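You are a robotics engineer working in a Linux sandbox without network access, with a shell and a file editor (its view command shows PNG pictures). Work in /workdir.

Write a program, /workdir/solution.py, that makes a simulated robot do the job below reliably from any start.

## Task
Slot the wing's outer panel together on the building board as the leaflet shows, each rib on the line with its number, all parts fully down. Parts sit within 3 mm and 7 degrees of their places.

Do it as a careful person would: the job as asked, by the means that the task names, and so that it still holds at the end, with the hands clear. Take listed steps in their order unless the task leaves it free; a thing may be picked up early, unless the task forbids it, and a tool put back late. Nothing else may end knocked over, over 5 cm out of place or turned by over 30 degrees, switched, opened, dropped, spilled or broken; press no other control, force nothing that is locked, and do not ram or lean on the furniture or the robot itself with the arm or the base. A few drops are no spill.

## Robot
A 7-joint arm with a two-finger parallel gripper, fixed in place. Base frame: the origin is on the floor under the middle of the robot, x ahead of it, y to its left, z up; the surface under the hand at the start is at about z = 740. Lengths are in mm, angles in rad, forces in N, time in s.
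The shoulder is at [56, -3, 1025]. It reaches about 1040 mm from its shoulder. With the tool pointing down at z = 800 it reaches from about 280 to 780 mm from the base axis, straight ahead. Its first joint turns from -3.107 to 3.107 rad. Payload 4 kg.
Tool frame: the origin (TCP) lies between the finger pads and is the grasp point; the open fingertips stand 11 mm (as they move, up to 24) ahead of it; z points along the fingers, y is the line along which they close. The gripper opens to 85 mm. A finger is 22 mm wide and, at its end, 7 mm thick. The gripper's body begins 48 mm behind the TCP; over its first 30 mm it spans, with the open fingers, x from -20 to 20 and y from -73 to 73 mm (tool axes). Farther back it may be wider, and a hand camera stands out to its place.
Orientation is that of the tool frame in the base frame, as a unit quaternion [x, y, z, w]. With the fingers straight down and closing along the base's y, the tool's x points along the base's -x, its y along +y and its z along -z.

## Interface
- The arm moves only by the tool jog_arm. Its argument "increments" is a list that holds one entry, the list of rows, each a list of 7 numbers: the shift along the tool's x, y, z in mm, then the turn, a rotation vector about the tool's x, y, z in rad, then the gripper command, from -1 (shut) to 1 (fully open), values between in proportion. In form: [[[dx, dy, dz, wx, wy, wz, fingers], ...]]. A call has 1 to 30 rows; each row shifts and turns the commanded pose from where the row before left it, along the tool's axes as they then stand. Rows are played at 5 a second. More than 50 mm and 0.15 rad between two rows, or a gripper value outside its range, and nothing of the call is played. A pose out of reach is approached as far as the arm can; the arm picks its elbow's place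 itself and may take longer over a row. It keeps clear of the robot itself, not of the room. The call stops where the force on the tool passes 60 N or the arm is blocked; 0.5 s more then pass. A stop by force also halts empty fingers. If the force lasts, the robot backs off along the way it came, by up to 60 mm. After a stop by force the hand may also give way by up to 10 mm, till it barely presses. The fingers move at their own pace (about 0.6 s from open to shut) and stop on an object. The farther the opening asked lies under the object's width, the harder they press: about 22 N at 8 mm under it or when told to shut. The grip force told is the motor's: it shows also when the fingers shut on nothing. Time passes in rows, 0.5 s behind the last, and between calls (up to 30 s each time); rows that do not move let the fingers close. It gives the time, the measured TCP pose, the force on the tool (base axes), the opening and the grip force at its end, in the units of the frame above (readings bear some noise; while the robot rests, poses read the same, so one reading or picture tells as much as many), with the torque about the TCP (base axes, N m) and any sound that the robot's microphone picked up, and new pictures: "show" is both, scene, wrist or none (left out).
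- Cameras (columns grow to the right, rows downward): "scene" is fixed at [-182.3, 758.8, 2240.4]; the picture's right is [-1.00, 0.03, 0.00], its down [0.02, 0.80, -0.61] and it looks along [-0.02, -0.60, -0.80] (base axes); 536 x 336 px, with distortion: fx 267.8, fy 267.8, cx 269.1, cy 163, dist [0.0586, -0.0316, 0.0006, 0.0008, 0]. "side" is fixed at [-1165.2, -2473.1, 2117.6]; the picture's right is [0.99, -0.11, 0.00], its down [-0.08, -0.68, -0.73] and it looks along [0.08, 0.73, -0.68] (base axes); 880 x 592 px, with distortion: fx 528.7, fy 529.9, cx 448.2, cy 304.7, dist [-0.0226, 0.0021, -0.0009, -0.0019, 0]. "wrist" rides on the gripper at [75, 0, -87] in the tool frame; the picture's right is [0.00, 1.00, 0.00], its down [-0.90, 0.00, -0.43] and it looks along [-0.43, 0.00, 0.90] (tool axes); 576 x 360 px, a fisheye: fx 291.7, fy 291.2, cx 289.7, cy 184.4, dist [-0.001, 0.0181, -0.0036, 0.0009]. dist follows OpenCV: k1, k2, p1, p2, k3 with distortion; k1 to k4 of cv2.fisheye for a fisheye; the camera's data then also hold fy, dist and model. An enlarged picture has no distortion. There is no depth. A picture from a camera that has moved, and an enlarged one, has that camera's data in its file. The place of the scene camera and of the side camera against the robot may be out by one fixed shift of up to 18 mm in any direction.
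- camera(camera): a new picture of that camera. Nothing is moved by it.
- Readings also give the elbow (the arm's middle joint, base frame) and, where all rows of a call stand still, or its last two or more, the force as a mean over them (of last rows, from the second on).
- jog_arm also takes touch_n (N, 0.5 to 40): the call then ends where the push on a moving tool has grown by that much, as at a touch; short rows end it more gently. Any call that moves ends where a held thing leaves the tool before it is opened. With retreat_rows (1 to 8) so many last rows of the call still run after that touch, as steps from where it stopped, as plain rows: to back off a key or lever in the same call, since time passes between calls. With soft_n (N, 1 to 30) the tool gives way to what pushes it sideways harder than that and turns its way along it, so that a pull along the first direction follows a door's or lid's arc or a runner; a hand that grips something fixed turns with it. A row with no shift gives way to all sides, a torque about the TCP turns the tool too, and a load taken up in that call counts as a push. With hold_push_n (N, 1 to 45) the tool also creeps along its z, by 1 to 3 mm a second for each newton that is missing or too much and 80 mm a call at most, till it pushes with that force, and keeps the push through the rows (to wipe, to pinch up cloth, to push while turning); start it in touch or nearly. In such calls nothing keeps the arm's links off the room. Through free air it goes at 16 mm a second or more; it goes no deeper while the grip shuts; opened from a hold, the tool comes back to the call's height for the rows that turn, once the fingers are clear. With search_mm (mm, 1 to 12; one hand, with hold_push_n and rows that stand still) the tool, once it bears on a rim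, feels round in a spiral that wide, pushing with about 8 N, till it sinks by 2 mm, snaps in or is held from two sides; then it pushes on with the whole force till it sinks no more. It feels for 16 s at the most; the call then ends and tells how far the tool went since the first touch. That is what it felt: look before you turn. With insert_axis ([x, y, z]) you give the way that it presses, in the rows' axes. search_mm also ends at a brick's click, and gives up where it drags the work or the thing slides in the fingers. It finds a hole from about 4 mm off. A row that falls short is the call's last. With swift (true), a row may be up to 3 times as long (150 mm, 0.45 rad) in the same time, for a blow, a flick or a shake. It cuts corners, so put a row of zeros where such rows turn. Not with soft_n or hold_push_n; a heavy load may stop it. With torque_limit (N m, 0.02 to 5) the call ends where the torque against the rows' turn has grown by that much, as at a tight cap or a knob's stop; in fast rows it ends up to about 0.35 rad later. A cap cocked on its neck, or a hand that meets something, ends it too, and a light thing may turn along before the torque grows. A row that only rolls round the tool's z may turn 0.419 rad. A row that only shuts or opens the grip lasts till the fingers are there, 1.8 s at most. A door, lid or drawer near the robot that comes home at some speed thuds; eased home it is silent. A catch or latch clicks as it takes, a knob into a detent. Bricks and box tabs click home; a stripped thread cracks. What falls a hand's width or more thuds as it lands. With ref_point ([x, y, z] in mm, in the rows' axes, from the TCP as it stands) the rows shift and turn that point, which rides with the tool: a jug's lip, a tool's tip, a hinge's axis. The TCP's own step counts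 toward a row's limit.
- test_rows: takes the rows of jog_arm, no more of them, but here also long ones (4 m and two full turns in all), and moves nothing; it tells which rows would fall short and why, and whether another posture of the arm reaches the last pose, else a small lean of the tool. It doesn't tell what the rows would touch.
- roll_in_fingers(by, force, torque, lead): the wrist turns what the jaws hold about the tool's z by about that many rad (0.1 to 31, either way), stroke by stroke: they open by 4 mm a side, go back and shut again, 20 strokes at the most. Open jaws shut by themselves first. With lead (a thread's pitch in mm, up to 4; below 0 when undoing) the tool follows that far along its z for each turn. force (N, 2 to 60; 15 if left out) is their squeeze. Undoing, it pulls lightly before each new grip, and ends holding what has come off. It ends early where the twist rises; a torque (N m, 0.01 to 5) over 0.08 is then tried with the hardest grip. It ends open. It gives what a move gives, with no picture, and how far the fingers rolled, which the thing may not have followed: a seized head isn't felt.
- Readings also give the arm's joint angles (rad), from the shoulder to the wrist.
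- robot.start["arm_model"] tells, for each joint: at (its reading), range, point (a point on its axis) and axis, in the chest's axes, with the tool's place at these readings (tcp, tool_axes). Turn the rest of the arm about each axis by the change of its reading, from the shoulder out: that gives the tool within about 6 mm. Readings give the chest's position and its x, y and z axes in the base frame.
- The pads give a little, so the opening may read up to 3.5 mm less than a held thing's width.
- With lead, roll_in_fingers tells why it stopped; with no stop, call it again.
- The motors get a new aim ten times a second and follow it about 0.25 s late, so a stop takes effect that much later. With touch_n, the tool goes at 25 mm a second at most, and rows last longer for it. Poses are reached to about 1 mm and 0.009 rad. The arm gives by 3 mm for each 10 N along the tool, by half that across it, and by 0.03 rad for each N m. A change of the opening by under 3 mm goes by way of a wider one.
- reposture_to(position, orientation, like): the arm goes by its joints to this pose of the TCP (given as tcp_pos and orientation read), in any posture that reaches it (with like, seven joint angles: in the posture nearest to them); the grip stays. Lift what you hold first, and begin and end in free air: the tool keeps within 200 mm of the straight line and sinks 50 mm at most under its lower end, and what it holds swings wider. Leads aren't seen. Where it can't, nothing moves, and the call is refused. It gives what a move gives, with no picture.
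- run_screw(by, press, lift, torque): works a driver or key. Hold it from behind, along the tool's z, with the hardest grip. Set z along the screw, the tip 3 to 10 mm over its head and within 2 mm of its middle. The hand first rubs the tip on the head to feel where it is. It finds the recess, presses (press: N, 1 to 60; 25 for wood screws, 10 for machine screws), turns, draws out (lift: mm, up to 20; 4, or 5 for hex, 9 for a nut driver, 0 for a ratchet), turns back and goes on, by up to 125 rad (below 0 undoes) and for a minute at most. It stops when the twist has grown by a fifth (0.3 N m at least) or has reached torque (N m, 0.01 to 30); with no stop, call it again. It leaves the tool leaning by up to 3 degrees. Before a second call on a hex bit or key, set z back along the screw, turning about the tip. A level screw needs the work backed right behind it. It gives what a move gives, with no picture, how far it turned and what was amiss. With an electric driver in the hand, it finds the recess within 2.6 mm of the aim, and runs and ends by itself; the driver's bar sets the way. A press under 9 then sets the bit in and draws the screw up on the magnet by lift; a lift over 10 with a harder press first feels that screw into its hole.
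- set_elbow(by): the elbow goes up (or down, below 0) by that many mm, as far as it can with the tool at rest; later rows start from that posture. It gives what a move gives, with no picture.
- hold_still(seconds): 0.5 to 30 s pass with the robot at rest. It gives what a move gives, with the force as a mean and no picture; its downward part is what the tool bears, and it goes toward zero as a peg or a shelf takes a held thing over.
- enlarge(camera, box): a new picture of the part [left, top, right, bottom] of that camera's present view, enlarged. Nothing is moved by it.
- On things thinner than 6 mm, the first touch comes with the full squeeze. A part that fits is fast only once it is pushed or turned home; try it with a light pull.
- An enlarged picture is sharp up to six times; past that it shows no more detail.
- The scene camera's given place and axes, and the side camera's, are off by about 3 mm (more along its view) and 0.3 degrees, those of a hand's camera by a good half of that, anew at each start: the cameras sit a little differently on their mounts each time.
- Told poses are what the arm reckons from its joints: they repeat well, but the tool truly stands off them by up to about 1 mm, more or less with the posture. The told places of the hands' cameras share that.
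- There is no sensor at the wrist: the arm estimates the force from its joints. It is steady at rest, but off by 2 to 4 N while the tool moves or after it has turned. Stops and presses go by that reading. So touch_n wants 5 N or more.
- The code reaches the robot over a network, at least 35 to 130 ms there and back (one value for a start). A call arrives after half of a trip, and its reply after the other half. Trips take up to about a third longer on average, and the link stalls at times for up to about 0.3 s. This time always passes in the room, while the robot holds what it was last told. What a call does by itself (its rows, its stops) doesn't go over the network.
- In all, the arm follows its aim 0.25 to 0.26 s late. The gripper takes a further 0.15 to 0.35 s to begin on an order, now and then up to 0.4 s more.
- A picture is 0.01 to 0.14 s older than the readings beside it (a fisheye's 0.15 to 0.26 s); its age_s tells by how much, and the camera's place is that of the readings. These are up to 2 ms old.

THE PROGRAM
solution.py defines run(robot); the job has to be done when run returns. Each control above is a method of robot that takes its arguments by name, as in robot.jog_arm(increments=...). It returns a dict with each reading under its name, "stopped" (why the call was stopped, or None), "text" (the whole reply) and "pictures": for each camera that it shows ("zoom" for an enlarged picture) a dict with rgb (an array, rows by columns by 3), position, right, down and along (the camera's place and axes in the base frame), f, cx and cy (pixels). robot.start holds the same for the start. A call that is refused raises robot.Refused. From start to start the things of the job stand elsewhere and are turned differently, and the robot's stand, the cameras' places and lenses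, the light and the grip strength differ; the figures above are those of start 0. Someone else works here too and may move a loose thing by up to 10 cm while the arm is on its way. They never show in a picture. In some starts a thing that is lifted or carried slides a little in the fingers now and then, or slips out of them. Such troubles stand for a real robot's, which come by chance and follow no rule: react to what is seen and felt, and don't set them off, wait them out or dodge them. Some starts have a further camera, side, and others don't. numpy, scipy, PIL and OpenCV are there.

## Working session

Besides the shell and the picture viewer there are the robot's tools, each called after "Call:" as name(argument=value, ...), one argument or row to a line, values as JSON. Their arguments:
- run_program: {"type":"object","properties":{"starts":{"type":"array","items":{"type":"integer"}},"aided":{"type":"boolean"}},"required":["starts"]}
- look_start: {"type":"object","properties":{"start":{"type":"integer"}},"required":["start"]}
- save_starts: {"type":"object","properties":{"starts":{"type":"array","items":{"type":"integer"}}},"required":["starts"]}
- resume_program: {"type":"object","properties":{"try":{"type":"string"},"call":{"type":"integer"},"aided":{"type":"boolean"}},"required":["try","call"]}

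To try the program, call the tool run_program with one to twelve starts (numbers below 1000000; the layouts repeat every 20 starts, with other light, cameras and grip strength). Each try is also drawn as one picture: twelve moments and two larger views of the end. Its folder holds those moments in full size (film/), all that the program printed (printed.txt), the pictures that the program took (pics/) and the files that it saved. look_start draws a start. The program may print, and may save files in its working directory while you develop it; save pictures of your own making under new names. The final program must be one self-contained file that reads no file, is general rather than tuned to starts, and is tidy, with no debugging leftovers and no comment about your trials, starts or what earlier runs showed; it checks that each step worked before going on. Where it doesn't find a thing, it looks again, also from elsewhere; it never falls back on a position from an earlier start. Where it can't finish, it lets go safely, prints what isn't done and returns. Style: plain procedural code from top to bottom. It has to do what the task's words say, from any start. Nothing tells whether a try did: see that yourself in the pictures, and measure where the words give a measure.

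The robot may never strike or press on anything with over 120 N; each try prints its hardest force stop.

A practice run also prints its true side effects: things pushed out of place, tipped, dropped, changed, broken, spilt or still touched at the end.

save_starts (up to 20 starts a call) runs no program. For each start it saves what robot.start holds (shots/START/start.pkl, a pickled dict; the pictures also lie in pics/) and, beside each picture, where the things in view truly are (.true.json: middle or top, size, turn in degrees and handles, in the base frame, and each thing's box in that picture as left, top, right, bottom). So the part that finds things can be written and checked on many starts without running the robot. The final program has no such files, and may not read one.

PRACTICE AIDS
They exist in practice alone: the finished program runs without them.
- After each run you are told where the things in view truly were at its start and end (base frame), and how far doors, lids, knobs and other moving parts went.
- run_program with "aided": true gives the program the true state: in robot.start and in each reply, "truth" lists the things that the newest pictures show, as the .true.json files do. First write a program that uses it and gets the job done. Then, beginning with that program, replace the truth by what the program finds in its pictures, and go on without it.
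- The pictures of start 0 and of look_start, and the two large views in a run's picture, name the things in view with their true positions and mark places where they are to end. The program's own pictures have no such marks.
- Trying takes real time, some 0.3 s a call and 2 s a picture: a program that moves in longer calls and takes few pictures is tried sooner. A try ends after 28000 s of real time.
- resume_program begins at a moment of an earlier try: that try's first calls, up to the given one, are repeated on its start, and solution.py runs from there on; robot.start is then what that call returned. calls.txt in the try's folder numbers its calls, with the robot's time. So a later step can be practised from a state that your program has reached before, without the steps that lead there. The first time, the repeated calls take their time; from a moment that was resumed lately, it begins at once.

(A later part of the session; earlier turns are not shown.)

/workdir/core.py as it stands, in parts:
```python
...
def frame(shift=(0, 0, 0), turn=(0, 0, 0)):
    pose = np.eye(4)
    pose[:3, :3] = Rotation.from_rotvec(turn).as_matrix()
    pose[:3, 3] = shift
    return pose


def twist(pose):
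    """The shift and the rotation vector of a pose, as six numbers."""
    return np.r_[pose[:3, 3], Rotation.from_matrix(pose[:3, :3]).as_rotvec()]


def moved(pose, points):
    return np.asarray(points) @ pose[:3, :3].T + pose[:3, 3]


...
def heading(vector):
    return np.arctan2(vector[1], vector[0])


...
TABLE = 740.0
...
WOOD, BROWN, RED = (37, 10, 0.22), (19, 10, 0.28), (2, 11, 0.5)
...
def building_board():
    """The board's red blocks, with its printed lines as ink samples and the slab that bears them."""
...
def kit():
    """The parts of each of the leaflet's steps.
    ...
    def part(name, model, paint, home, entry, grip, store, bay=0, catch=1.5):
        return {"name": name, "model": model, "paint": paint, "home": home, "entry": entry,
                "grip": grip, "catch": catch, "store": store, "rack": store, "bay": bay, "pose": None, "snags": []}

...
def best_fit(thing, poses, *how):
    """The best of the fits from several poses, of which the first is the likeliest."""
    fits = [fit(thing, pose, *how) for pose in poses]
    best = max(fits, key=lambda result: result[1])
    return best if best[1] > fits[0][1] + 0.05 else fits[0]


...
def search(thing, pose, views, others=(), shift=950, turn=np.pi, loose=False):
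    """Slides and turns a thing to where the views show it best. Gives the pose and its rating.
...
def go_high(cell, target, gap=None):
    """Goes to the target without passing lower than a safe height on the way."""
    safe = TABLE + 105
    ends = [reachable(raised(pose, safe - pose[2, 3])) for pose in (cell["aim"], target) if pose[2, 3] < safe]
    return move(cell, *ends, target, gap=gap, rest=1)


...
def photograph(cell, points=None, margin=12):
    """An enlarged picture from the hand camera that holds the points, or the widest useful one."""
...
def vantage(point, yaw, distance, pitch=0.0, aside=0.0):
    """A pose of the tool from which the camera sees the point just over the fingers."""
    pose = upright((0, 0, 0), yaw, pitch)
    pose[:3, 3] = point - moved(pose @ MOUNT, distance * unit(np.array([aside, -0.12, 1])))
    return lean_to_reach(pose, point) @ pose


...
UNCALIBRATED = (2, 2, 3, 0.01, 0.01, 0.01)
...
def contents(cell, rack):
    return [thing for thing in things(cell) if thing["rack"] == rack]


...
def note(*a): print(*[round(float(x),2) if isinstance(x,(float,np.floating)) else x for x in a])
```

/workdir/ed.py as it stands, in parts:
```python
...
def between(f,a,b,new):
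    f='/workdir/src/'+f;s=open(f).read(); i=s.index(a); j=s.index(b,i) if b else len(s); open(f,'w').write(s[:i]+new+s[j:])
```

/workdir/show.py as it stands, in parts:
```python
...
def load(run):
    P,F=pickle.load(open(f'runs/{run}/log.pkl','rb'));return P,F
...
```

```bash
cd /workdir && cat nt.sh; ls runs/033_start210 | head; for n in 200 201 202 203 204 205 206 207 208 209 210 211; do echo == $n; ./nt.sh 033_start$n 0 999 2>/dev/null | grep  "check top spar\|check thin\|check trailing\|check lead\|check main\|lens" | cut -c1-150; done; cat src/c_see.py
```

```text
#!/bin/bash
# nt.sh run [from] [to]
grep -v "locate\| down \|\] lens\|\] board\|^  \|^Trace\|^Timeout\|^$\|\] site\|\] held" runs/$1/notes.txt | sed -E 's/ +/ /g; s/\[ /[/g; s/stopped in row [0-9]+: the force on the tool changed by as much a/touch/; s/\.0([],) ])/\1/g; s/ \{\}//' | awk -v a=${2:-0} -v b=${3:-9999} '{n=substr($1,2)+0; if(n>=a&&n<=b) print}' | cut -c1-${4:-170}
calls.txt
film
film.png
log.pkl
moves.pkl
notes.txt
pics
printed.txt
read.pkl
solution.py
== 200
[18] check main spar [0.2 -0.5 -0.4 -17. -1.7 1.1] 0.71 0.72 119.0
[26] check leading edge [0.4 -0.6 -0.4 -16.4 -0.8 0.4] 1.02 0.97 188.2
[30] check trailing edge [-0.5 0. -0. -6. -1.3 -1.2] 0.99 0.73 218.7
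[73] check top spar [-0.1 -0.8 -0.3 13.8 -1.3 1.4] 1.15 0.85 682.2
[77] check thin spar cap [0.2 -0.6 -0.1 1.9 1. -1.3] 0.9 0.76 713.1
== 201
[18] check main spar [-0.5 -0. -1. -7.8 1.7 2.5] 0.51 0.62 124.8
[31] check leading edge [0.1 -0. -0.1 -0.1 -0.2 -0.7] 0.87 0.97 228.3
[35] check trailing edge [0.5 -0.1 0.5 3.5 -0.1 -0.3] 0.83 0.82 260.9
[105] check top spar [0.4 -0.6 -0.4 1.7 -0.4 2.3] 1.05 0.7 974.2
[109] check thin spar cap [-0.1 -0.3 0.3 -4.1 0.7 -0.7] 0.66 0.7 1006.2
== 202
[22] check main spar [-0.3 -0.1 -0.9 -6. 0.2 -0.2] 0.57 0.59 136.3
[30] check leading edge [-0.7 0.3 -0.6 -7.5 -2.5 0.7] 0.91 0.84 198.4
[34] check trailing edge [-0.7 0.1 -0. -5.3 -0.6 0.5] 0.92 0.8 229.3
[77] check top spar [-0.1 0.9 -0.5 4.9 -0.5 0.6] 1.09 0.73 630.1
[81] check thin spar cap [-0.2 0.5 0.1 -2.5 1. -1. ] 0.78 0.7 660.5
== 203
[18] check main spar [0.1 -0.1 0.4 -6.9 0.4 0.1] 0.53 0.79 120.8
[26] check leading edge [0.2 -0.1 0.8 -13.8 0.1 0.2] 0.86 0.85 192.7
[30] check trailing edge [0.2 -0.3 0.1 2.1 -0.1 2.7] 0.94 0.87 230.3
[73] check top spar [-0.5 0.1 0.5 8.4 -1.4 2.5] 1.09 0.76 623.9
[77] check thin spar cap [0.1 -0.4 0.7 -6. -0.3 0.4] 0.8 0.75 663.5
== 204
[18] check main spar [-0. -0.7 -1. -13. -1.7 1. ] 0.52 0.68 116.5
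[26] check leading edge [-0.6 -0.6 -0.5 -9.1 -4. 0.9] 0.86 0.8 180.4
[30] check trailing edge [-0.2 -0.7 -0. -2.1 0.1 -1.2] 0.81 0.76 211.2
[74] check top spar [-0.2 -0.7 -0.5 6.2 0.9 1.5] 1 0.75 628.1
[78] check thin spar cap [-0.6 -0.4 -0.2 -1.6 -0.1 3.4] 0.67 0.69 657.9
== 205
[18] check main spar [0.5 0.1 -1.2 -13.6 2.7 -0.3] 0.51 0.7 119.4
[26] check leading edge [-0.6 0.5 -1.1 -8.6 1. -0.3] 0.84 0.8 182.8
[30] check trailing edge [1. -0.5 0.2 -0.3 -2.4 -0.8] 0.87 0.88 214.5
[73] check top spar [0.1 0.4 -0. 2.1 1.1 0.6] 1.08 0.64 621.0
[77] check thin spar cap [0.7 0.1 0.1 -5.6 -0.8 -0.6] 0.72 0.71 658.7
== 206
[18] check main spar [0.4 0.6 -0.8 6.1 2.4 0.3] 0.47 0.68 120.8
[26] check leading edge [-0.2 0.7 -0.9 14.9 0.7 0.3] 0.84 0.79 188.3
[30] check trailing edge [0.1 0.1 0.2 5.2 1.3 0.3] 0.84 0.9 220.0
[91] check top spar [-0.2 0.4 -0.5 0.1 0.7 3.2] 1.04 0.63 807.0
[95] check thin spar cap [0.1 0.9 0.2 -2.5 1. -1.6] 0.65 0.67 839.5
== 207
[18] check main spar [-0.1 -0.7 -0.5 -10.8 1.7 0.3] 0.58 0.71 119.5
[26] check leading edge [0.1 -0.3 -0.2 -6.7 1. 0.6] 0.97 0.93 185.0
[30] check trailing edge [0.7 -0.3 0.1 4.9 1. -0.9] 0.97 0.87 217.4
[73] check top spar [-0.5 -0.9 -0.6 -0.2 -0.3 -1.9] 1.13 0.7 645.4
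[77] check thin spar cap [-0.5 -0.2 0.7 -6.6 -1.6 -1.4] 0.81 0.72 676.2
== 208
[18] check main spar [0.2 -0.6 -0.4 -11. 1.1 -0.1] 0.55 0.76 121.9
[26] check leading edge [-0.1 -0.5 -0.1 -13.6 1. -0.1] 0.94 0.99 192.9
[31] check trailing edge [2.3 -0.2 0.6 3.5 4.4 1.1] 0.99 0.9 256.0
[77] check top spar [0.7 -0.9 -0.5 2.5 0.5 -0.7] 1.11 0.7 737.0
[81] check thin spar cap [0. -0.6 0.8 -9.8 -0.3 0.3] 0.78 0.84 769.4
== 209
[18] check main spar [0.3 0.1 -0.8 -6.7 2.2 -0.1] 0.51 0.65 116.4
[26] check leading edge [0.4 -0.1 0.4 2.9 1.3 -1.9] 0.88 0.89 178.2
[30] check trailing edge [0.3 -0.2 0.4 0.6 -1.2 0.2] 0.88 0.89 208.2
[73] check top spar [0.6 -0.4 0. 5.7 1. -1.9] 1.02 0.69 598.9
[77] check thin spar cap [0. -0.5 0.2 -2.4 0.5 -0.5] 0.69 0.72 627.8
== 210
[18] check main spar [1.1 1.6 1. 10.9 -0.2 -0.4] 0.44 0.68 128.0
[39] check leading edge [1.8 1.2 1.4 19.2 1.6 1.3] 0.85 0.81 370.6
[42] check trailing edge [1.3 1.6 3.1 4.8 -1.8 2.3] 0.96 0.85 398.1
[48] check trailing edge [-0. 3.3 2.6 5.6 -2.2 8. ] 1.01 0.86 474.5
[55] check trailing edge [1.5 2.3 -0.2 4.5 -3.6 -0.3] 0.74 0.75 551.0
[61] check trailing edge [0.9 2.1 -0.2 5.9 -1.9 -0.2] 0.75 0.77 616.8
[110] check top spar [1.2 1. 2. 3.6 -1.6 2.8] 0.92 0.63 1077.7
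[116] check top spar [1.5 1.8 2.2 5. -1.1 0.1] 0.93 0.61 1150.2
[122] check top spar [-0.8 1.7 1.9 4.4 -0.5 1.1] 0.94 0.6 1223.2
== 211
[18] check main spar [-0.6 -0.4 -0.4 -15.1 0.4 0.2] 0.52 0.76 119.5
[26] check leading edge [-0.2 -0.2 -0.1 -1.7 -0.5 0.8] 0.9 0.96 184.9
[30] check trailing edge [0.3 -0.2 0.1 1.4 -0. 0.6] 0.84 0.85 216.4
[73] check top spar [-0.5 -0.6 -0.5 3.8 -1.4 1.4] 1.03 0.69 647.1
[77] check thin spar cap [-0.7 -0.2 0.1 -4.6 -1.2 2.5] 0.72 0.74 679.3


# ---------------------------------------------------------------- seeing

MOUNT = frame((75, 0, -87.1), (0, -0.4445, 0)) @ frame(turn=(0, 0, np.pi / 2))  # the hand camera on the tool


def camera_pose(picture):
    axes = np.column_stack([picture[key] for key in ("right", "down", "along")])
    return frame(picture["position"], Rotation.from_matrix(axes).as_rotvec())


def white_of(pictures):
    """The camera's colour cast, from the brighter and paler part of its pictures."""
    pixels = np.concatenate([picture["rgb"][::4, ::4].reshape(-1, 3) for picture in pictures]) + 1.0
    pixels = pixels[(pixels.max(1) < 252) & (pixels.min(1) > 0.7 * pixels.max(1))]
    pixels = pixels[pixels.sum(1) >= np.percentile(pixels.sum(1), 60)]
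    return np.median(pixels / pixels.mean(1, keepdims=True), axis=0)


def make_view(picture, eye, white, screens):
    """A picture with its camera, its maps of edges, ink lines and colours, and what blocks it."""
    rgb = cv2.GaussianBlur((picture["rgb"] / white).astype(np.float32), (0, 0), 0.8)
    level = cv2.GaussianBlur(rgb.mean(2), (0, 0), 8) + 30
    dx, dy = (cv2.Sobel(rgb, -1, *order, scale=1 / 8) / level[..., None] for order in ((1, 0), (0, 1)))
    xx, xy, yy = (dx * dx).mean(2), (dx * dy).mean(2), (dy * dy).mean(2)
    faint = max(0.008 ** 2, 5 * np.median(xx + yy))
    red = cv2.GaussianBlur(rgb[..., 0], (0, 0), max(0.7, picture["f"] / 600))
    ink = np.dstack([cv2.Sobel(red, -1, *order) / level for order in ((2, 0), (1, 1), (0, 2))])
    return {"eye": eye, "f": picture["f"], "centre": np.array([picture["cx"], picture["cy"]]),
            "size": np.array(rgb.shape[1::-1]), "screens": screens,
            "edges": np.dstack([xx, xy, yy]) / faint,
            "ink": ink / max(0.015, 5 * np.median(abs(ink))),
            "grain": np.dstack([xx - yy, 2 * xy]) / (xx + yy + 4 * faint)[..., None],
            "hsv": cv2.cvtColor(rgb + 8, cv2.COLOR_RGB2HSV)}


def likeness(view, paint):
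    hue, spread_of_hue, saturation = paint
    off = ((view["hsv"][..., 0] - hue + 180) % 360 - 180) / spread_of_hue
    return np.exp(-0.5 * off ** 2) * (2 * view["hsv"][..., 1] / saturation - 1).clip(0, 1)


def to_pixels(view, points):
    """Pixels of points that are given in the camera's frame."""
    return view["centre"] + view["f"] * points[..., :2] / np.maximum(points[..., 2:], 1)


def values_at(image, pixels, method=cv2.INTER_LINEAR):
    return cv2.remap(image, pixels.astype(np.float32), None, method)


def in_sight(samples, pose, view, obstacles):
    """Those edge or ink samples of a model that should show in the view."""
    placed = carried_samples(pose, samples)
    eye = view["eye"][:3, 3]
    facing = np.einsum("ijk,ik->ij", placed[:, 2:], unit(eye - placed[:, 0]))
    sharp = (samples[:, 2] * samples[:, 3]).sum(1) < 0.7
    pixels = to_pixels(view, moved(inv(view["eye"]), placed[:, 0]))
    shown = (facing.max(1) > 0.05) & (sharp | (facing.min(1) < 0)) & ((pixels > 4) & (pixels < view["size"] - 5)).all(1)
    clear = placed[shown, 0] + 0.4 * unit(placed[shown, 2] + placed[shown, 3])
    return samples[shown][~hidden(clear, eye, [*obstacles, *view["screens"]])]


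def lines_near(samples, pose, view, kind, painted, freedom, pivot):
    """The clearest lines of the picture that run alongside each sample, as far off as the freedom allows.

    Gives rows that tell how a twist about the pivot shifts each sample, the lines' offsets,
    both in multiples of the measuring noise, and how clear each line is, from 0 to 1.
    An edge counts for little unless the thing's paint shows just inside it.
    """
    to_camera = inv(view["eye"]) @ pose
    points = samples[:, 0]
    rays = points - inv(to_camera)[:3, 3]
    across = unit(np.cross(rays, samples[:, 1]))
    rows = np.c_[across, np.cross(points - pivot, across)]
    noise = np.hypot(0.12, 0.4 * norm(rays, axis=1, keepdims=True) / view["f"])
    steps = (2.5 * norm(rows * freedom, axis=1, keepdims=True).clip(0, 4) + 4 * noise) * np.linspace(-1, 1, 121)
    pixels = to_pixels(view, moved(to_camera, points[:, None] + steps[..., None] * across[:, None]))
    tensors = values_at(view[kind], pixels, cv2.INTER_CUBIC)
    nx, ny = unit(across @ to_camera[:2, :3].T).T
    strength = np.einsum("ijk,ik->ij", tensors, np.c_[nx * nx, 2 * nx * ny, ny * ny])
    peaks = (strength == cv2.dilate(strength, np.ones((1, 7)))) & (strength > 0.7 * (tensors[..., 0] + tensors[..., 2]))
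    peaks[:, [0, -1]] = False
    clarity = peaks * (1 - 1 / np.sqrt(strength.clip(1)))
    if kind == "edges":
        inward = -np.sign(((samples[:, 2] + samples[:, 3]) * across).sum(1, keepdims=True)) * np.c_[nx, ny]
        clarity *= (3 * values_at(painted, pixels + 2.5 * inward[:, None])).clip(0.3, 1)
    best = np.argsort(-clarity, axis=1)[:, :6]
    return rows / noise, np.take_along_axis(steps / noise, best, 1), np.take_along_axis(clarity, best, 1)


def best_twist(rows, offsets, clarity, trials, freedom, so_far):
    """Draws each trial twist to the lines nearest to it. Gives the best, and the share of samples on a line."""
    prior = np.diag((1 + len(rows) / 100) / np.square(freedom))
    telling = ((rows @ inv(rows.T @ rows + prior)) * rows).sum(1)
    telling = (telling / telling.mean()).clip(0.5, 4)
    for scale in (4, 3, 2, 2, 1.5, 1.2, 1.2):
        misses = offsets - (trials @ rows.T)[..., None]
        pulls = clarity / (1 + (misses / scale) ** 2)
        miss, pull = np.take_along_axis(misses, pulls.argmax(2)[..., None], 2)[..., 0], pulls.max(2)
        weighted = rows.T * (telling * pull / (1 + (miss / scale) ** 2))[:, None]
        drive = weighted @ miss[..., None] - ((so_far + trials) @ prior)[..., None]
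        trials = trials + np.linalg.solve(weighted @ rows + prior, drive)[..., 0]
    best = np.argmax(pull @ telling - 0.7 * (so_far + trials) ** 2 @ prior.diagonal())
    return trials[best], float(np.average((abs(miss[best]) < 2) & (pull[best] > 0), weights=telling))


def fit(thing, pose, views, obstacles, freedom, pivot=None):
    """Refines a pose on the edges in the views. Gives it with the share of the edges that agree.

    freedom is the pose's uncertainty along and about the model's axes through the pivot.
    """
    model, paints = thing["model"], [likeness(view, thing["paint"]) for view in views]
    pivot = model["middle"] if pivot is None else pivot
    start, change = pose, np.zeros(6)
    for count, width in ((150, 1.0), (20, 0.2), (1, 0.0)):
        found = []
        for (view, painted), kind in itertools.product(zip(views, paints), sorted({"edges", "ink"} & set(model))):
            samples = in_sight(model[kind], pose, view, [(model, pose), *obstacles])
            if len(samples) > 5:
                found.append(lines_near(samples, pose, view, kind, painted, width * np.array(freedom), pivot))
        if not found:
            return start, 0.0
        trials = np.random.default_rng(0).normal(size=(count, 6)) * freedom * np.linspace(0, 1.5 * width, count)[:, None]
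        step, agreement = best_twist(*map(np.concatenate, zip(*found)), trials, freedom, change)
        change += step
        pose = start @ frame(change[:3]) @ turn_about(pivot, change[3:])
    return pose, agreement


def best_fit(thing, poses, *how):
    """The best of the fits from several poses, of which the first is the likeliest."""
    fits = [fit(thing, pose, *how) for pose in poses]
    best = max(fits, key=lambda result: result[1])
    return best if best[1] > fits[0][1] + 0.05 else fits[0]
```

```bash
cd /workdir && cat src/e_arm.py src/z_dev.py; grep -rh "lens" runs/033_start2*/*.txt runs/033_start2*/*.log 2>/dev/null | grep -v fisheye | cut -c1-150 | head -14
```

```text
# ---------------------------------------------------------------- moving

SHOULDER = np.array([60.0, 0.0, 1025.0])
WRIST = (0, 0, -309.5)  # in the tool's frame
UPPER_ARM, FOREARM = 420.8, 314.3
STRETCH = (258, 724)  # least and most distance from the shoulder to the wrist
LEAST_BEND = 0.35  # a straighter wrist may flip over


def upright(position, yaw, pitch=0.0):
    """The tool pointing down, with its camera side towards yaw; pitch swings the fingers that way."""
    return frame(position, (0, 0, yaw)) @ frame(turn=(np.pi, 0, 0)) @ frame(turn=(0, pitch, 0))


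def to_polar(pose):
    offset, yaw = pose[:3, 3] - SHOULDER, heading(pose[:3, 0])
    lean = twist(inv(upright(offset, yaw)) @ pose)[3:]
    return np.r_[norm(offset[:2]), heading(offset), offset[2], wrapped(yaw - heading(offset)), lean]


def from_polar(radius, azimuth, height, yaw, *lean):
    position = SHOULDER + (radius * np.cos(azimuth), radius * np.sin(azimuth), height)
    return upright(position, azimuth + yaw) @ frame(turn=lean)


def overreach(pose):
    """By how much a pose of the tool puts the wrist too far from the shoulder, or (below 0) too near."""
    arm = moved(pose, WRIST) - SHOULDER
    stretch = np.clip(norm(arm), *STRETCH)
    slope = np.arccos((stretch ** 2 + FOREARM ** 2 - UPPER_ARM ** 2) / (2 * stretch * FOREARM)) - np.arcsin(unit(arm)[2])
    bend = np.arccos(pose[:2, 2] @ unit(arm[:2])) - slope
    return norm(arm) - stretch + 200 * min(0, bend - LEAST_BEND)


def lean_to_reach(pose, pivot):
    """The least turn about the pivot that brings a pose of the tool within the arm's reach."""
    axis = unit(np.cross(pose[:3, 3] - SHOULDER, (0, 0, 1))) * np.sign(overreach(pose))
    for angle in np.arange(0, 0.7, 0.005):
        if overreach(turn_about(pivot, angle * axis) @ pose) == 0:
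            break
    return turn_about(pivot, angle * axis)


def reachable(pose):
    return lean_to_reach(pose, pose[:3, 3]) @ pose


def take_reading(cell, reading):
    cell["reading"] = reading
    cell["tool"] = frame(reading["tcp_pos"], Rotation.from_quat(reading["orientation"]).as_rotvec())


def track_aim(cell):
    """Corrects the pose that the arm is believed to aim at, by recursive least squares on the readings.

    Rows are relative, so a small error in that pose's orientation would grow with the distance gone.
    Gives False if the reading is too far off to be such an error.
    """
    rows, noise = np.eye(6), np.diag(np.repeat((0.5, 0.004), 3) ** 2)
    rows[:3, 3:] = np.cross(np.eye(3), cell["aim"][:3, 3]).T
    error = np.r_[(cell["tool"] - cell["aim"])[:3, 3], twist(cell["tool"] @ inv(cell["aim"]))[3:]]
    cell["evidence"] = 0.9 * cell["evidence"] + rows.T @ inv(noise) @ rows
    step = np.linalg.solve(cell["evidence"], rows.T @ inv(noise) @ error)
    cell["aim"] = frame(step[:3], step[3:]) @ cell["aim"]
    return error @ inv(noise) @ (error - rows @ step) < 50


def reset_aim(cell):
    cell["aim"], cell["evidence"] = cell["tool"], np.zeros((6, 6))
    track_aim(cell)


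def play(cell, poses, gap=None, rest=0, **options):
    """Takes the tool through the poses, one a row, with the fingers set to this gap. True if it got there."""
    cell["gap"] = cell["gap"] if gap is None else gap
    poses = [cell["aim"], *poses]
    poses += poses[-1:] * rest
    rows = [[*twist(inv(a) @ b).tolist(), min(1.0, cell["gap"] / 42.5 - 1)] for a, b in zip(poses, poses[1:])]
    for first in range(0, len(rows), 30):
        take_reading(cell, cell["robot"].jog_arm(increments=[rows[first:first + 30]], **options))
        if cell["reading"]["stopped"]:
            break
    cell["aim"] = poses[-1]
    arrived = not cell["reading"]["stopped"] and norm((cell["tool"] - cell["aim"])[:3, 3]) < 10
    if arrived and norm((poses[-1] - poses[0])[:3, 3]) > 15:
        arrived = track_aim(cell)
    if not arrived:
        note("SHORT", tw(inv(cell["aim"]) @ cell["tool"]))
        reset_aim(cell)
    return arrived


def move(cell, *targets, pace=40, **options):
    """Goes through the targets in arcs round the robot, at pace mm a row."""
    poses = []
    for start, end in itertools.pairwise(map(to_polar, [cell["aim"], *targets])):
        change = end - start
        length = norm(change[:3] * (1, max(start[0], end[0]), 1))
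        count = int(max(length / pace, (abs(change[1] + change[3]) + norm(change[4:])) / 0.14)) + 1
        poses += [from_polar(*place) for place in np.linspace(start, end, count + 1)[1:]]
    return play(cell, poses, **options)


def go_high(cell, target, gap=None):
    """Goes to the target without passing lower than a safe height on the way."""
    safe = TABLE + 105
    ends = [reachable(raised(pose, safe - pose[2, 3])) for pose in (cell["aim"], target) if pose[2, 3] < safe]
    return move(cell, *ends, target, gap=gap, rest=1)


def tidy_posture(cell, limit=0.8):
    """Brings the elbow back over the line from the shoulder to the hand, if it has wandered off."""
    joints, azimuth = cell["reading"]["joint angles"], float(to_polar(cell["aim"])[1])
    if abs(joints[2]) < limit and joints[5] > 0:
        return
    pose = from_polar(480, azimuth, TABLE + 220 - SHOULDER[2], 0, 0, 0, 0)
    go_high(cell, pose)
    with contextlib.suppress(cell["robot"].Refused):
        take_reading(cell, cell["robot"].reposture_to(
            position=pose[:3, 3].tolist(), orientation=Rotation.from_matrix(pose[:3, :3]).as_quat().tolist(),
            like=[azimuth, 0.48, 0, 1.52, 0, 1.14, 0]))
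        reset_aim(cell)


# ---------------------------------------------------------------- looking

def photograph(cell, points=None, margin=12):
    """An enlarged picture from the hand camera that holds the points, or the widest useful one."""
    lens = cell["robot"].start["pictures"]["wrist"]
    size, centre = np.array(lens["rgb"].shape[1::-1]), np.array([lens["cx"], lens["cy"]])
    low, high = centre - 200, centre + 200
    if points is not None:
        rays = moved(inv(cell["tool"] @ MOUNT), points)
        pixels = centre + lens["f"] * unit(rays[:, :2]) * np.arccos(unit(rays)[:, 2:])
        low, high = pixels.min(0) - margin, pixels.max(0) + margin
    low = low.clip((centre - 220).clip(0), size - 60)
    box = np.r_[low, high.clip(low + 60, np.minimum(centre + 220, size))]
    time.sleep(0.6)  # a picture is older than its readings, so the arm must have been at rest a while
    return cell["robot"].enlarge(camera="wrist", box=box.astype(int).tolist())["pictures"]["zoom"]


def view_of(cell, picture):
    tool = camera_pose(picture) @ inv(MOUNT)
    hand = (hand_shape(cell["reading"]["finger_gap"]), tool)
    view = make_view(picture, tool @ MOUNT @ cell["lens error"], cell["white"], [hand])
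    return {**view, "tool": tool, "board": cell["board"]}


def vantage(point, yaw, distance, pitch=0.0, aside=0.0):
    """A pose of the tool from which the camera sees the point just over the fingers."""
    pose = upright((0, 0, 0), yaw, pitch)
    pose[:3, 3] = point - moved(pose @ MOUNT, distance * unit(np.array([aside, -0.12, 1])))
    return lean_to_reach(pose, point) @ pose


def outward(axis, point):
    """The heading of an axis through the point, taken the way round that leads away from the robot."""
    return heading(axis if axis[:2] @ (point - SHOULDER)[:2] > 0 else -axis)


def inspect(cell, model, pose, pitch, aside, margin):
    """Goes where the whole of a thing shows from close by, and takes a view of it."""
    middle, length = moved(pose, model["middle"]), model["size"][0]
    yaw = outward(np.cross(pose[:3, 0], (0, 0, 1)) if length > 250 else pose[:3, 0], middle)
    if pitch > 0.5 and norm((middle - SHOULDER)[:2]) < 370:  # too near the robot to be seen from its side
        pitch = -0.4
    go_high(cell, vantage(middle, yaw, min(225, 125 + 0.4 * length) + margin, pitch, aside), gap=0)
    return view_of(cell, photograph(cell, moved(pose, model["corners"]), margin))


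def overview(cell, model, pose, margin, pitch=0.35):
    """A view of a thing from high above, with the fingers out of the way."""
    middle = moved(pose, model["middle"])
    go_high(cell, vantage(middle, heading(middle - SHOULDER), 400, pitch), gap=85)
    return view_of(cell, photograph(cell, moved(pose, model["corners"]), margin))


# ---- development hooks
import pickle,time,traceback
np.set_printoptions(suppress=True,precision=1,linewidth=200)
_LOG=open('notes.txt','w');_PICS=[];_FITS=[];_CELL={};_MOVES=[];_READ=[];_LIMIT=1000
def tw(T): return twist(T)*[1,1,1,1e3,1e3,1e3]
def note(*a):
    if not a: return
    print(f'[{len(_PICS)-1}]',*[round(float(x),2) if isinstance(x,(float,np.floating)) else x for x in a],file=_LOG,flush=True)
def _state(cell): return {p.get('name','board'):(p['pose'],p['rack']) for p in [cell['board'],*cell['parts']]}
_view_of=view_of
def view_of(cell,picture):
    v=_view_of(cell,picture);v['n']=len(_PICS);_CELL['c']=cell
    _PICS.append(dict(pic={**picture,'rgb':cv2.imencode('.png',picture['rgb'])[1]},eye=v['eye'],white=cell['white'],gap=cell['reading']['finger_gap'],tool=v['tool'],time=cell['reading']['time'],
        poses={k:p[0] for k,p in _state(cell).items()},state=_state(cell),lens=cell['lens error'],racks=dict(cell['racks']),more={p['name']:{k:p[k][:] if k=='snags' else p[k] for k in('stand','snags','lost') if k in p} for p in cell['parts']}))
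    return v
_fit=fit
def fit(thing,pose,view,*a,**k):
    r=_fit(thing,pose,view,*a,**k)
    for v in view if isinstance(view,list) else [view]: _FITS.append((v['n'],thing.get('name','board' if thing is _CELL['c']['board'] else None),pose,r[0],r[1]))
    return r
_take=take_reading
def take_reading(cell,r):
    _take(cell,r);_READ.append((r['time'],cell['tool'],r['joint angles'],r['finger_gap'],r['contact_force'],r['text'].split('chest axes')[-1].partition('\n')[2][:300]))
    if r['time']>_LIMIT or time.time()>_WALL: raise TimeoutError('dev limit')
    if r.get('stopped') or 'sound' in r.get('text','') : note('EVENT',r['time'],(r.get('stopped') or '')[:60],r['tcp_pos'],r['finger_gap'],r['contact_force'],{k:v for k,v in r.items() if 'sound' in k or 'hear' in k})
_track=track_aim
def track_aim(cell):
    _MOVES.append((cell['reading']['time'],cell['aim'],cell['tool']));return _track(cell)
def trouble(cell,part,why):
    note('TROUBLE',part['name'],why,cell['reading']['time'],cell['reading']['tcp_pos'],cell['reading']['finger_gap'])
    r=cell['robot'].camera(camera='scene')
    note('TRUTH',[(t['name'],t['centre'],t['yaw'],t['tilt']) for t in r.get('truth',[]) if t['name']==part['name'] or t['tilt']>3])
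def snap(cell): view_of(cell,photograph(cell,moved(cell['tool'],[(-30,-50,25),(-30,50,25),(60,0,25),(0,0,-20)])))
class _Dropper:
    def __init__(s,robot): s.r=robot;s.left=None
    def __getattr__(s,k): return getattr(s.r,k)
    def jog_arm(s,increments,**k):
        rows=[list(r) for r in increments[0]]
        if s.left is not None:
            if s.left<len(rows):
                g=rows[0][6];rows=rows[:s.left+3];rows+=[[0]*6+[g] for _ in range(s.left+7-len(rows))]
                for r in rows[s.left:s.left+3]: r[6]=min(1,(_CELL['c']['load']+10)/42.5-1)
                note('DROP');s.left=None
            else: s.left-=len(rows)
        return s.r.jog_arm(increments=[rows],**k)
_MODE='job';_LIMIT=6900;_WALL=time.time()+36*60
_install=install;_place=place
def place(cell,part,held):
    if part.pop('free',0):
        if carry(cell,raised(over_home(part,held,cell['board']['pose'])@frame((-20,-12,0)),44)): cell['robot'].left=int(_RNG.integers(4,8));put_back(cell,part,held)
        else: note('claimed REAL');part['drops']=0;abandon(cell,part,held)
        return
    if part.get('drops'):
        part['drops']-=1;cell['robot'].left=int(_RNG.integers(6,13))
    elif part.get('dry'):
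        put_back(cell,part,held);note('RESULT',part['name'],'ok');raise StopIteration
    _place(cell,part,held)
_carry=carry
def carry(cell,target):
    r=_carry(cell,target)
    if cell['robot'].left is not None and r: cell['robot'].left=0;play(cell,[],rest=2);return False
    cell['robot'].left=None;return r
def _all_steps(robot):
    global TIME_LIMIT
    steps=kit()
    cell={"robot":robot,"gap":85,"load":0,"lens error":np.eye(4),"parts":sum(steps,[]),"racks":{},
          "board":{"model":building_board(),"paint":RED,"home":np.eye(4),"rack":"board","pose":None}}
    take_reading(cell,robot.start);reset_aim(cell);tidy_posture(cell);take_stock(cell);P=cell['parts']
    P[3]['drops']=8
    for step in steps:
        for _ in range(3):
            for part in unfitted(step): TIME_LIMIT=cell['reading']['time']+400;install(cell,part)
        for part in unfitted(step): note('RESULT',part['name'],'FAILED')
        if unfitted(step): break
def _moved(cell,part):
    n=part['name'];a=_RNG.uniform(0,6.3);d=_RNG.uniform(40,100)
    ch=frame((d*np.cos(a),d*np.sin(a),0))@turn_about(part['pose'][:3,3],(0,0,_RNG.uniform(-.3,.3)))
    if not part.get('fooled') and part['rack']:
        part['fooled']=True
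        if n in('rear spar','rib 2','rib 8','rib 10','brace','servo tray','servo','thin spar cap'): shift_rack(cell,part['rack'],ch);note('FOOL',n,d)
        if n in('rib 3','top spar'):
            note('FOOL board',d)
            for t in contents(cell,'board'): t['pose']=frame((30,-15,0))@t['pose']
    _install(cell,part)
_run=run
def run(robot):
    global _RNG,install
    t=time.process_time();_RNG=np.random.default_rng(int(robot.start['pictures']['wrist']['rgb'].sum()))
    if _MODE=='moved': install=_moved
    try:(_all_steps if _MODE=='drops' else _run)(_Dropper(robot))
    except TimeoutError: note('limit')
    except Exception: note(traceback.format_exc());print('CRASH')
    note('cpu',time.process_time()-t)
    pickle.dump((_PICS,_FITS),open('log.pkl','wb'));pickle.dump(_MOVES,open('moves.pkl','wb'));pickle.dump(_READ,open('read.pkl','wb'))
[9] lens 6 [ 0.9 -0.8 -0.  -2.4 -1.1 -4.3 -0.4 -0.2  1.1 -0.4 -0.7  0.6] 1.45
[9] lens 6 [ 1.4  1.2  0.2 -2.8  0.9 -0.1  2.  -1.8  1.1 -0.1  0.9 -1.8] 0.96
[13] lens 6 [-1.   0.5 -1.3 -0.3  0.4  0.3 -1.   1.2  0.6 -1.8 -0.9 -2.9] 1.79
[9] lens 6 [ 0.5  0.7  2.4 -4.1 -0.3  1.1  1.5 -2.4  0.2  0.5 -0.3 -3.4] 1.37
[9] lens 6 [-0.9 -1.1 -0.3 -1.8  1.   0.6 -0.7  0.9  0.6 -0.7 -0.1 -2.5] 0.96
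[9] lens 6 [ 1.   2.9  1.2  0.4  0.3 -1.   1.1 -2.   1.   0.6 -0.3 -4. ] 1.93
[9] lens 6 [ 1.  -1.3 -1.4  0.3  1.4 -0.2 -0.4  2.4  1.4  0.5  0.  -4.5] 1.07
[9] lens 6 [ 0.2  1.  -1.1 -4.4  1.2  0.4  0.4 -1.7  1.6 -0.2  0.  -2.8] 1.45
[9] lens 6 [ 0.  -0.3 -1.7  2.3  2.5 -1.6 -1.3  4.1  0.5 -0.9  0.1 -1.9] 0.95
[9] lens 6 [-0.   0.3 -1.1  1.3 -0.9 -0.  -1.9  1.9  0.5 -0.8 -0.4 -1.9] 0.8
[9] lens 6 [-2.4 -1.7 -4.1  1.6 -0.5  0.4 -7.7  4.6 -1.8  0.3 -1.2 -2.4] 11.97
[9] lens 6 [-0.1 -0.6 -0.3  0.6 -0.8 -4.4 -2.4  1.3  0.5 -0.5 -0.   1.6] 1.45
```

```bash
cd /workdir && cat > cal.py <<'E'
import sys,pickle,glob,numpy as np,cv2
from multiprocessing import Pool
import core as S
from core import *
np.set_printoptions(suppress=True,precision=1,linewidth=200)
def one(run):
    P,F=pickle.load(open(f'runs/{run}/log.pkl','rb'))
    fs=[f for f in F if f[1]=='board'][:6]
    return run,[(P[f[0]]['eye'],f[2],f[3],f[4],f[0]) for f in fs]
if __name__=='__main__':
    runs=[r.split('/')[1] for r in sorted(glob.glob('runs/03[1-3]_*/log.pkl'))]
    with Pool(4) as p: R=dict(p.map(one,runs))
    pickle.dump(R,open('cal.pkl','wb'))
    for r in ('033_start210','033_start209'):
        ref=R[r][1][2]
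        for eye,a,b,ag,n in R[r]: print(r,n,twist(inv(ref)@a)*[1,1,1,1e3,1e3,1e3],twist(inv(ref)@b)*[1,1,1,1e3,1e3,1e3],round(ag,2))
    print(np.sort([x[3]*100 for v in R.values() for x in v])[:20])
E
OMP_NUM_THREADS=1 timeout 60 python3 cal.py; grep -h "\] lens" runs/0[23]*/notes.txt | awk '{print $3, $NF}' | sort -k2 -n | tail -8;  grep -h "\] lens" runs/0[23]*/notes.txt | wc -l; head -3 runs/033_start210/notes.txt; grep -n "def search" -A45 src/d_search.py
```

```text
033_start210 4 [ 0.4  6.9  4.6  2.4  1.5 -3.9] [ 1.1  5.9  0.3  2.4 -2.3 -0.4] 0.82
033_start210 5 [ 2.5  5.9  4.6  2.4  1.5 15.2] [-0.  0.  0. -0.  0. -0.] 0.82
033_start210 6 [-4.6 -0.9  4.6  2.4  1.5  7.5] [-3.7  2.8 -1.2  4.2 -1.  -0.4] 0.46
033_start210 7 [-0.5 -3.4  4.6  2.4  1.5 20.9] [ 0.1 -0.1 -0.2  0.6 -0.2  0.3] 0.82
033_start210 8 [-5.7 -0.9  4.6  2.4  1.5  0.4] [-5.9  0.6 -0.2  2.4  1.3 -0.2] 0.82
033_start210 9 [ -7.7   1.5   4.6   2.4   1.5 -12.5] [-6.3  1.2 -1.2  2.9  2.4 -0.7] 0.46
033_start209 4 [0.5 1.1 0.3 2.9 1.4 9.2] [ 0.2  0.6  0.1  2.5 -0.5 -0.1] 0.82
033_start209 5 [1.5 1.4 0.3 2.9 1.4 9.3] [ 0.  0.  0. -0.  0. -0.] 0.83
033_start209 6 [-0.3 -0.2  0.3  2.9  1.4 -0.3] [ 0.1  0.4 -0.3  1.3 -0.2 -0.1] 0.77
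033_start209 7 [-0.3 -0.4  0.3  2.9  1.4  6.1] [-0.1  0.  -0.2  0.4  0.5  0.2] 0.82
033_start209 8 [-0.4 -0.5  0.3  2.9  1.4  4.7] [-0.6  0.2 -0.2  1.3  1.8  0.1] 0.81
033_start209 9 [-0.4 -0.1  0.3  2.9  1.4  1.1] [ 0.1  0.1 -0.4  0.4  2.5 -0.2] 0.78
[46.  46.1 74.5 74.9 75.  75.6 76.3 76.5 76.7 76.8 76.9 76.9 77.  77.1 77.1 77.2 77.2 77.3 77.4 77.5]
6 1.93
6 1.98
6 2.17
4 2.4
6 2.51
6 2.85
5 3.18
6 11.97
83
[3] board 0.3
[9] lens 6 [-2.4 -1.7 -4.1  1.6 -0.5  0.4 -7.7  4.6 -1.8  0.3 -1.2 -2.4] 11.97
[10] locate None [115.  435.7 750.7  -0.   -0.   -0.8] 0.78 0.69
86:def search(thing, pose, views, others=(), shift=950, turn=np.pi, loose=False):
87-    """Slides and turns a thing to where the views show it best. Gives the pose and its rating.
88-
89-    With a wide shift it is tried wherever its paint shows. Only a loose thing may also rise and tilt.
90-    """
91-    model, random = thing["model"], np.random.default_rng(0)
92-    start, marks, finer = place_of(model, pose), top_marks(model, pose, 24), top_marks(model, pose, 80)
93-    length, girth = norm(model["size"]), norm(model["size"][1:])
94-    scale = np.array([1, 1, 1, 3 / length, 3 / length, 2 / girth])
95-    span = np.array([shift, shift, 18 * loose, turn, min(0.3, 25 / length) * loose, 0.5 * loose])
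96-    places = start + span * random.uniform(-1, 1, (40000 if shift > 50 else 12000 if loose else 3000, 6))
97-    clues = [clue_map(view, thing["paint"], others) for view in views]
98-    if shift > 50:
99-        spots = np.concatenate([painted_spots(view, clue, start[2]) for view, clue in zip(views, clues)])
100-        spots = spots[norm(spots - start[:3], axis=1) < shift]
101-        if len(spots) == 0:
102-            return pose, 0.0
103-        on = random.choice(marks["points"][:marks["cuts"][0]], len(places))
104-        places[:, :2] = (random.choice(spots, len(places)) - Rotation.from_euler("ZYX", places[:, 3:]).apply(on))[:, :2]
105-    for step in (3, 3, 2, 2, 1, 1, 0.5, 0.3) if shift > 10 else (1, 0.5, 0.3, 0.2):
106-        maps = [cv2.GaussianBlur(clue, (0, 0), 0.1 + 0.5 * step * view["f"] / (view["eye"][2, 3] - start[2]))
107-                for view, clue in zip(views, clues)]
108-        places = places.clip(start - 1.7 * span, start + 1.7 * span)
109-        if loose:
110-            ups = Rotation.from_euler("ZYX", places[:, 3:]).as_matrix()[:, 2]
111-            places[:, 2] = places[:, 2].clip(TABLE - 1 + (ups @ (model["middle"] - model["corners"]).T).max(1))
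112-        scores = ratings(marks, places, views, maps)
113-        places, marks = places[leaders(places, scores, 4 * step * scale, 40 if step > 0.5 else 12)], finer
114-        best, slides = places[0], np.arange(-min(shift, 90), min(shift, 90), step)
115-        jumps = random.standard_t(1.5, (40, *places.shape)).clip(-15, 15) * scale * step / (2 + loose)
116-        ways = [(np.cos(yaw), np.sin(yaw), 0, 0, 0, 0) for yaw in (best[3], best[3] + np.pi / 2)]
117-        places = np.concatenate([places, *(places + jumps), *(best + np.outer(slides, way) for way in ways)])
118-    return pose_at(model, best), float(scores.max())
```

```bash
cd /workdir && cp -r src src_033 && cat > e1.py <<'E'
from ed import *
between('f_find.py','def find_board(cell, views):','def locate(cell',
'''def calibrate(cell, guess, pictures):
    """Corrects how the camera sits on the hand till the pictures agree on the board's pose. Gives that, or None."""
    board, sightings = cell["board"], []
    for view in (view_of(cell, picture) for picture in pictures):
        pose, _ = search(board, guess, [view], shift=6, turn=0.02)
        built = [(part["model"], pose @ part["home"]) for part in contents(cell, "board")[1:]]
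        sightings.append((view["eye"], *best_fit(board, [pose, guess], [view], built, UNCALIBRATED)))
    least = max(0.4, 0.75 * max(agreement for _, _, agreement in sightings))
    pairs = [(eye, inv(eye) @ pose) for eye, pose, agreement in sightings if agreement > least]
    if len(pairs) < 3:
        return None

    def mismatch(values):
        error, pose = frame(values[:3], values[3:6]), guess @ frame(values[6:9], values[9:])
        gaps = [twist(inv(pose) @ eye @ error @ seen) / (0.3, 0.3, 0.4, 0.0015, 0.0015, 0.001) for eye, seen in pairs]
        return np.r_[np.ravel(gaps), values[:6] / (1.5, 1.5, 2.5, 0.003, 0.003, 0.003), pose[2, :2] / 0.001]

    values = least_squares(mismatch, np.zeros(12), loss="soft_l1", x_scale="jac").x
    note("lens", len(pairs), values * np.tile([1, 1, 1, 1e3, 1e3, 1e3], 2), abs(mismatch(values)).max())
    cell["lens error"] = cell["lens error"] @ frame(values[:3], values[3:6])
    return guess @ frame(values[6:9], values[9:])


def find_board(cell, views):
    """Finds the board's exact pose, and how the camera sits on the hand, from views all round it."""
    pose, rating = search(cell["board"], frame((0, 0, TABLE + 14)), views)
    note("board", rating)
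    if rating < 0.1:
        return
    pictures = []
    for x, yaw, pitch, distance in ((-60, 1.5, 0, 170), (-70, 0, 0, 170), (20, 0, 0.5, 220),
                                    (110, 0, 0, 170), (100, -1.5, 0, 170), (20, -1.5, 0.5, 200)):
        go_high(cell, vantage(moved(pose, (x, 20, 0)), heading(pose[:3, 1]) + yaw, distance, pitch))
        pictures.append(photograph(cell))
    for _ in range(2):  # a picture that is misread at first may fit once the others have set the camera right
        pose = calibrate(cell, pose, pictures)
        if pose is None:
            return
    for thing in contents(cell, "board"):
        thing["pose"] = pose @ thing["home"]


''')
E
python3 e1.py && ./build.sh && grep -c "def locate" solution.py && cat > cal2.py <<'E'
import sys,pickle,glob,numpy as np,cv2,time
from multiprocessing import Pool
import core as S
from core import *
np.set_printoptions(suppress=True,precision=1,linewidth=200)
def one(run):
    P,F=pickle.load(open(f'runs/{run}/log.pkl','rb'))
    out=[run]
    S.note=lambda *a: out.append(' '.join(str(round(x,2) if isinstance(x,float) else x) for x in a))
    steps=kit()
    cell={"gap":85,"load":0,"lens error":np.eye(4),"parts":sum(steps,[]),"racks":{},"white":P[0]['white'],'reading':{'finger_gap':85},
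          "board":{"model":building_board(),"paint":RED,"home":np.eye(4),"rack":"board","pose":None}}
    pic=lambda n:{**P[n]['pic'],'rgb':cv2.imdecode(P[n]['pic']['rgb'],1)}
    fs=[f for f in F if f[1]=='board'][:6];n0=fs[0][0]
    pose,_=search(cell['board'],frame((0,0,TABLE+14)),[view_of(cell,pic(n)) for n in range(n0-4,n0)])
    t=time.process_time()
    for _ in range(2):
        pose=calibrate(cell,pose,[pic(f[0]) for f in fs])
        if pose is None: return run+' NONE'
    old=P[n0+7]
    out.append(f"  vs old: lens {twist(inv(old['lens'])@cell['lens error'])*[1,1,1,1e3,1e3,1e3]} board {twist(inv(old['poses']['board'])@pose)*[1,1,1,1e3,1e3,1e3]} z {pose[2,3]:.1f} (old {old['poses']['board'][2,3]:.1f}) cpu {time.process_time()-t:.1f}")
    return '\n'.join(out)
if __name__=='__main__':
    with Pool(4) as p:
        for r in p.imap(one,sys.argv[1:]): print(r,flush=True)
E
R=$(grep "\] lens" runs/0[23]*/notes.txt | awk '$NF>2.3{print $1}' | cut -d/ -f2); echo $R; OMP_NUM_THREADS=1 timeout 70 python3 cal2.py 033_start210 033_start205 033_start202 033_start209 033_start203 033_start208 $(echo $R | tr ' ' '\n' | grep -v "210\|^02[0-5]")
```

```text
1
024_start78 024_start81 029_start134 030_start141 033_start210
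033_start210
lens 4 [-2.5 -2.5 -2.3  1.8 -0.5  0.4 -7.5  4.4 -3.8 -0.  -1.2 -2.3] 1.67
lens 6 [ 0.1  2.1 -4.3  0.2 -0.2  0.3  0.1  0.1  4.7 -0.1 -0.1 -0.4] 1.73
  vs old: lens [ 0.   1.3 -2.6  0.4 -0.2  0.2] board [ 0.2 -0.1  2.7 -0.4 -0.  -0.3] z 754.9 (old 752.2) cpu 15.7
033_start205
lens 6 [ 1.   2.9  1.2  0.4  0.3 -1.   1.1 -2.   1.   0.6 -0.3 -4. ] 1.93
lens 6 [ 0.   0.  -0.  -0.1 -0.  -0.1  0.  -0.   0.   0.   0.1  0.1] 1.15
  vs old: lens [ 0.   0.  -0.  -0.1 -0.  -0.1] board [ 0.  -0.   0.   0.   0.1  0.1] z 755.0 (old 755.0) cpu 15.5
033_start202
lens 6 [-1.   0.5 -1.3 -0.3  0.4  0.3 -1.   1.2  0.6 -1.8 -0.9 -2.9] 1.79
lens 6 [-0.  -0.  -0.1 -0.2  0.1  0.  -0.   0.   0.1 -0.3 -0.  -0. ] 2.11
  vs old: lens [-0.  -0.  -0.1 -0.2  0.1  0. ] board [-0.   0.   0.1 -0.3 -0.  -0. ] z 754.8 (old 754.6) cpu 15.3
033_start209
lens 6 [-0.   0.3 -1.1  1.3 -0.9 -0.  -1.9  1.9  0.5 -0.8 -0.4 -1.9] 0.8
lens 6 [ 0.   0.  -0.1  0.  -0.2 -0.1 -0.   0.   0.1 -0.1  0.1 -0. ] 0.9
  vs old: lens [ 0.   0.  -0.1  0.  -0.2 -0.1] board [-0.   0.   0.1 -0.1  0.1 -0. ] z 754.6 (old 754.5) cpu 14.9
```

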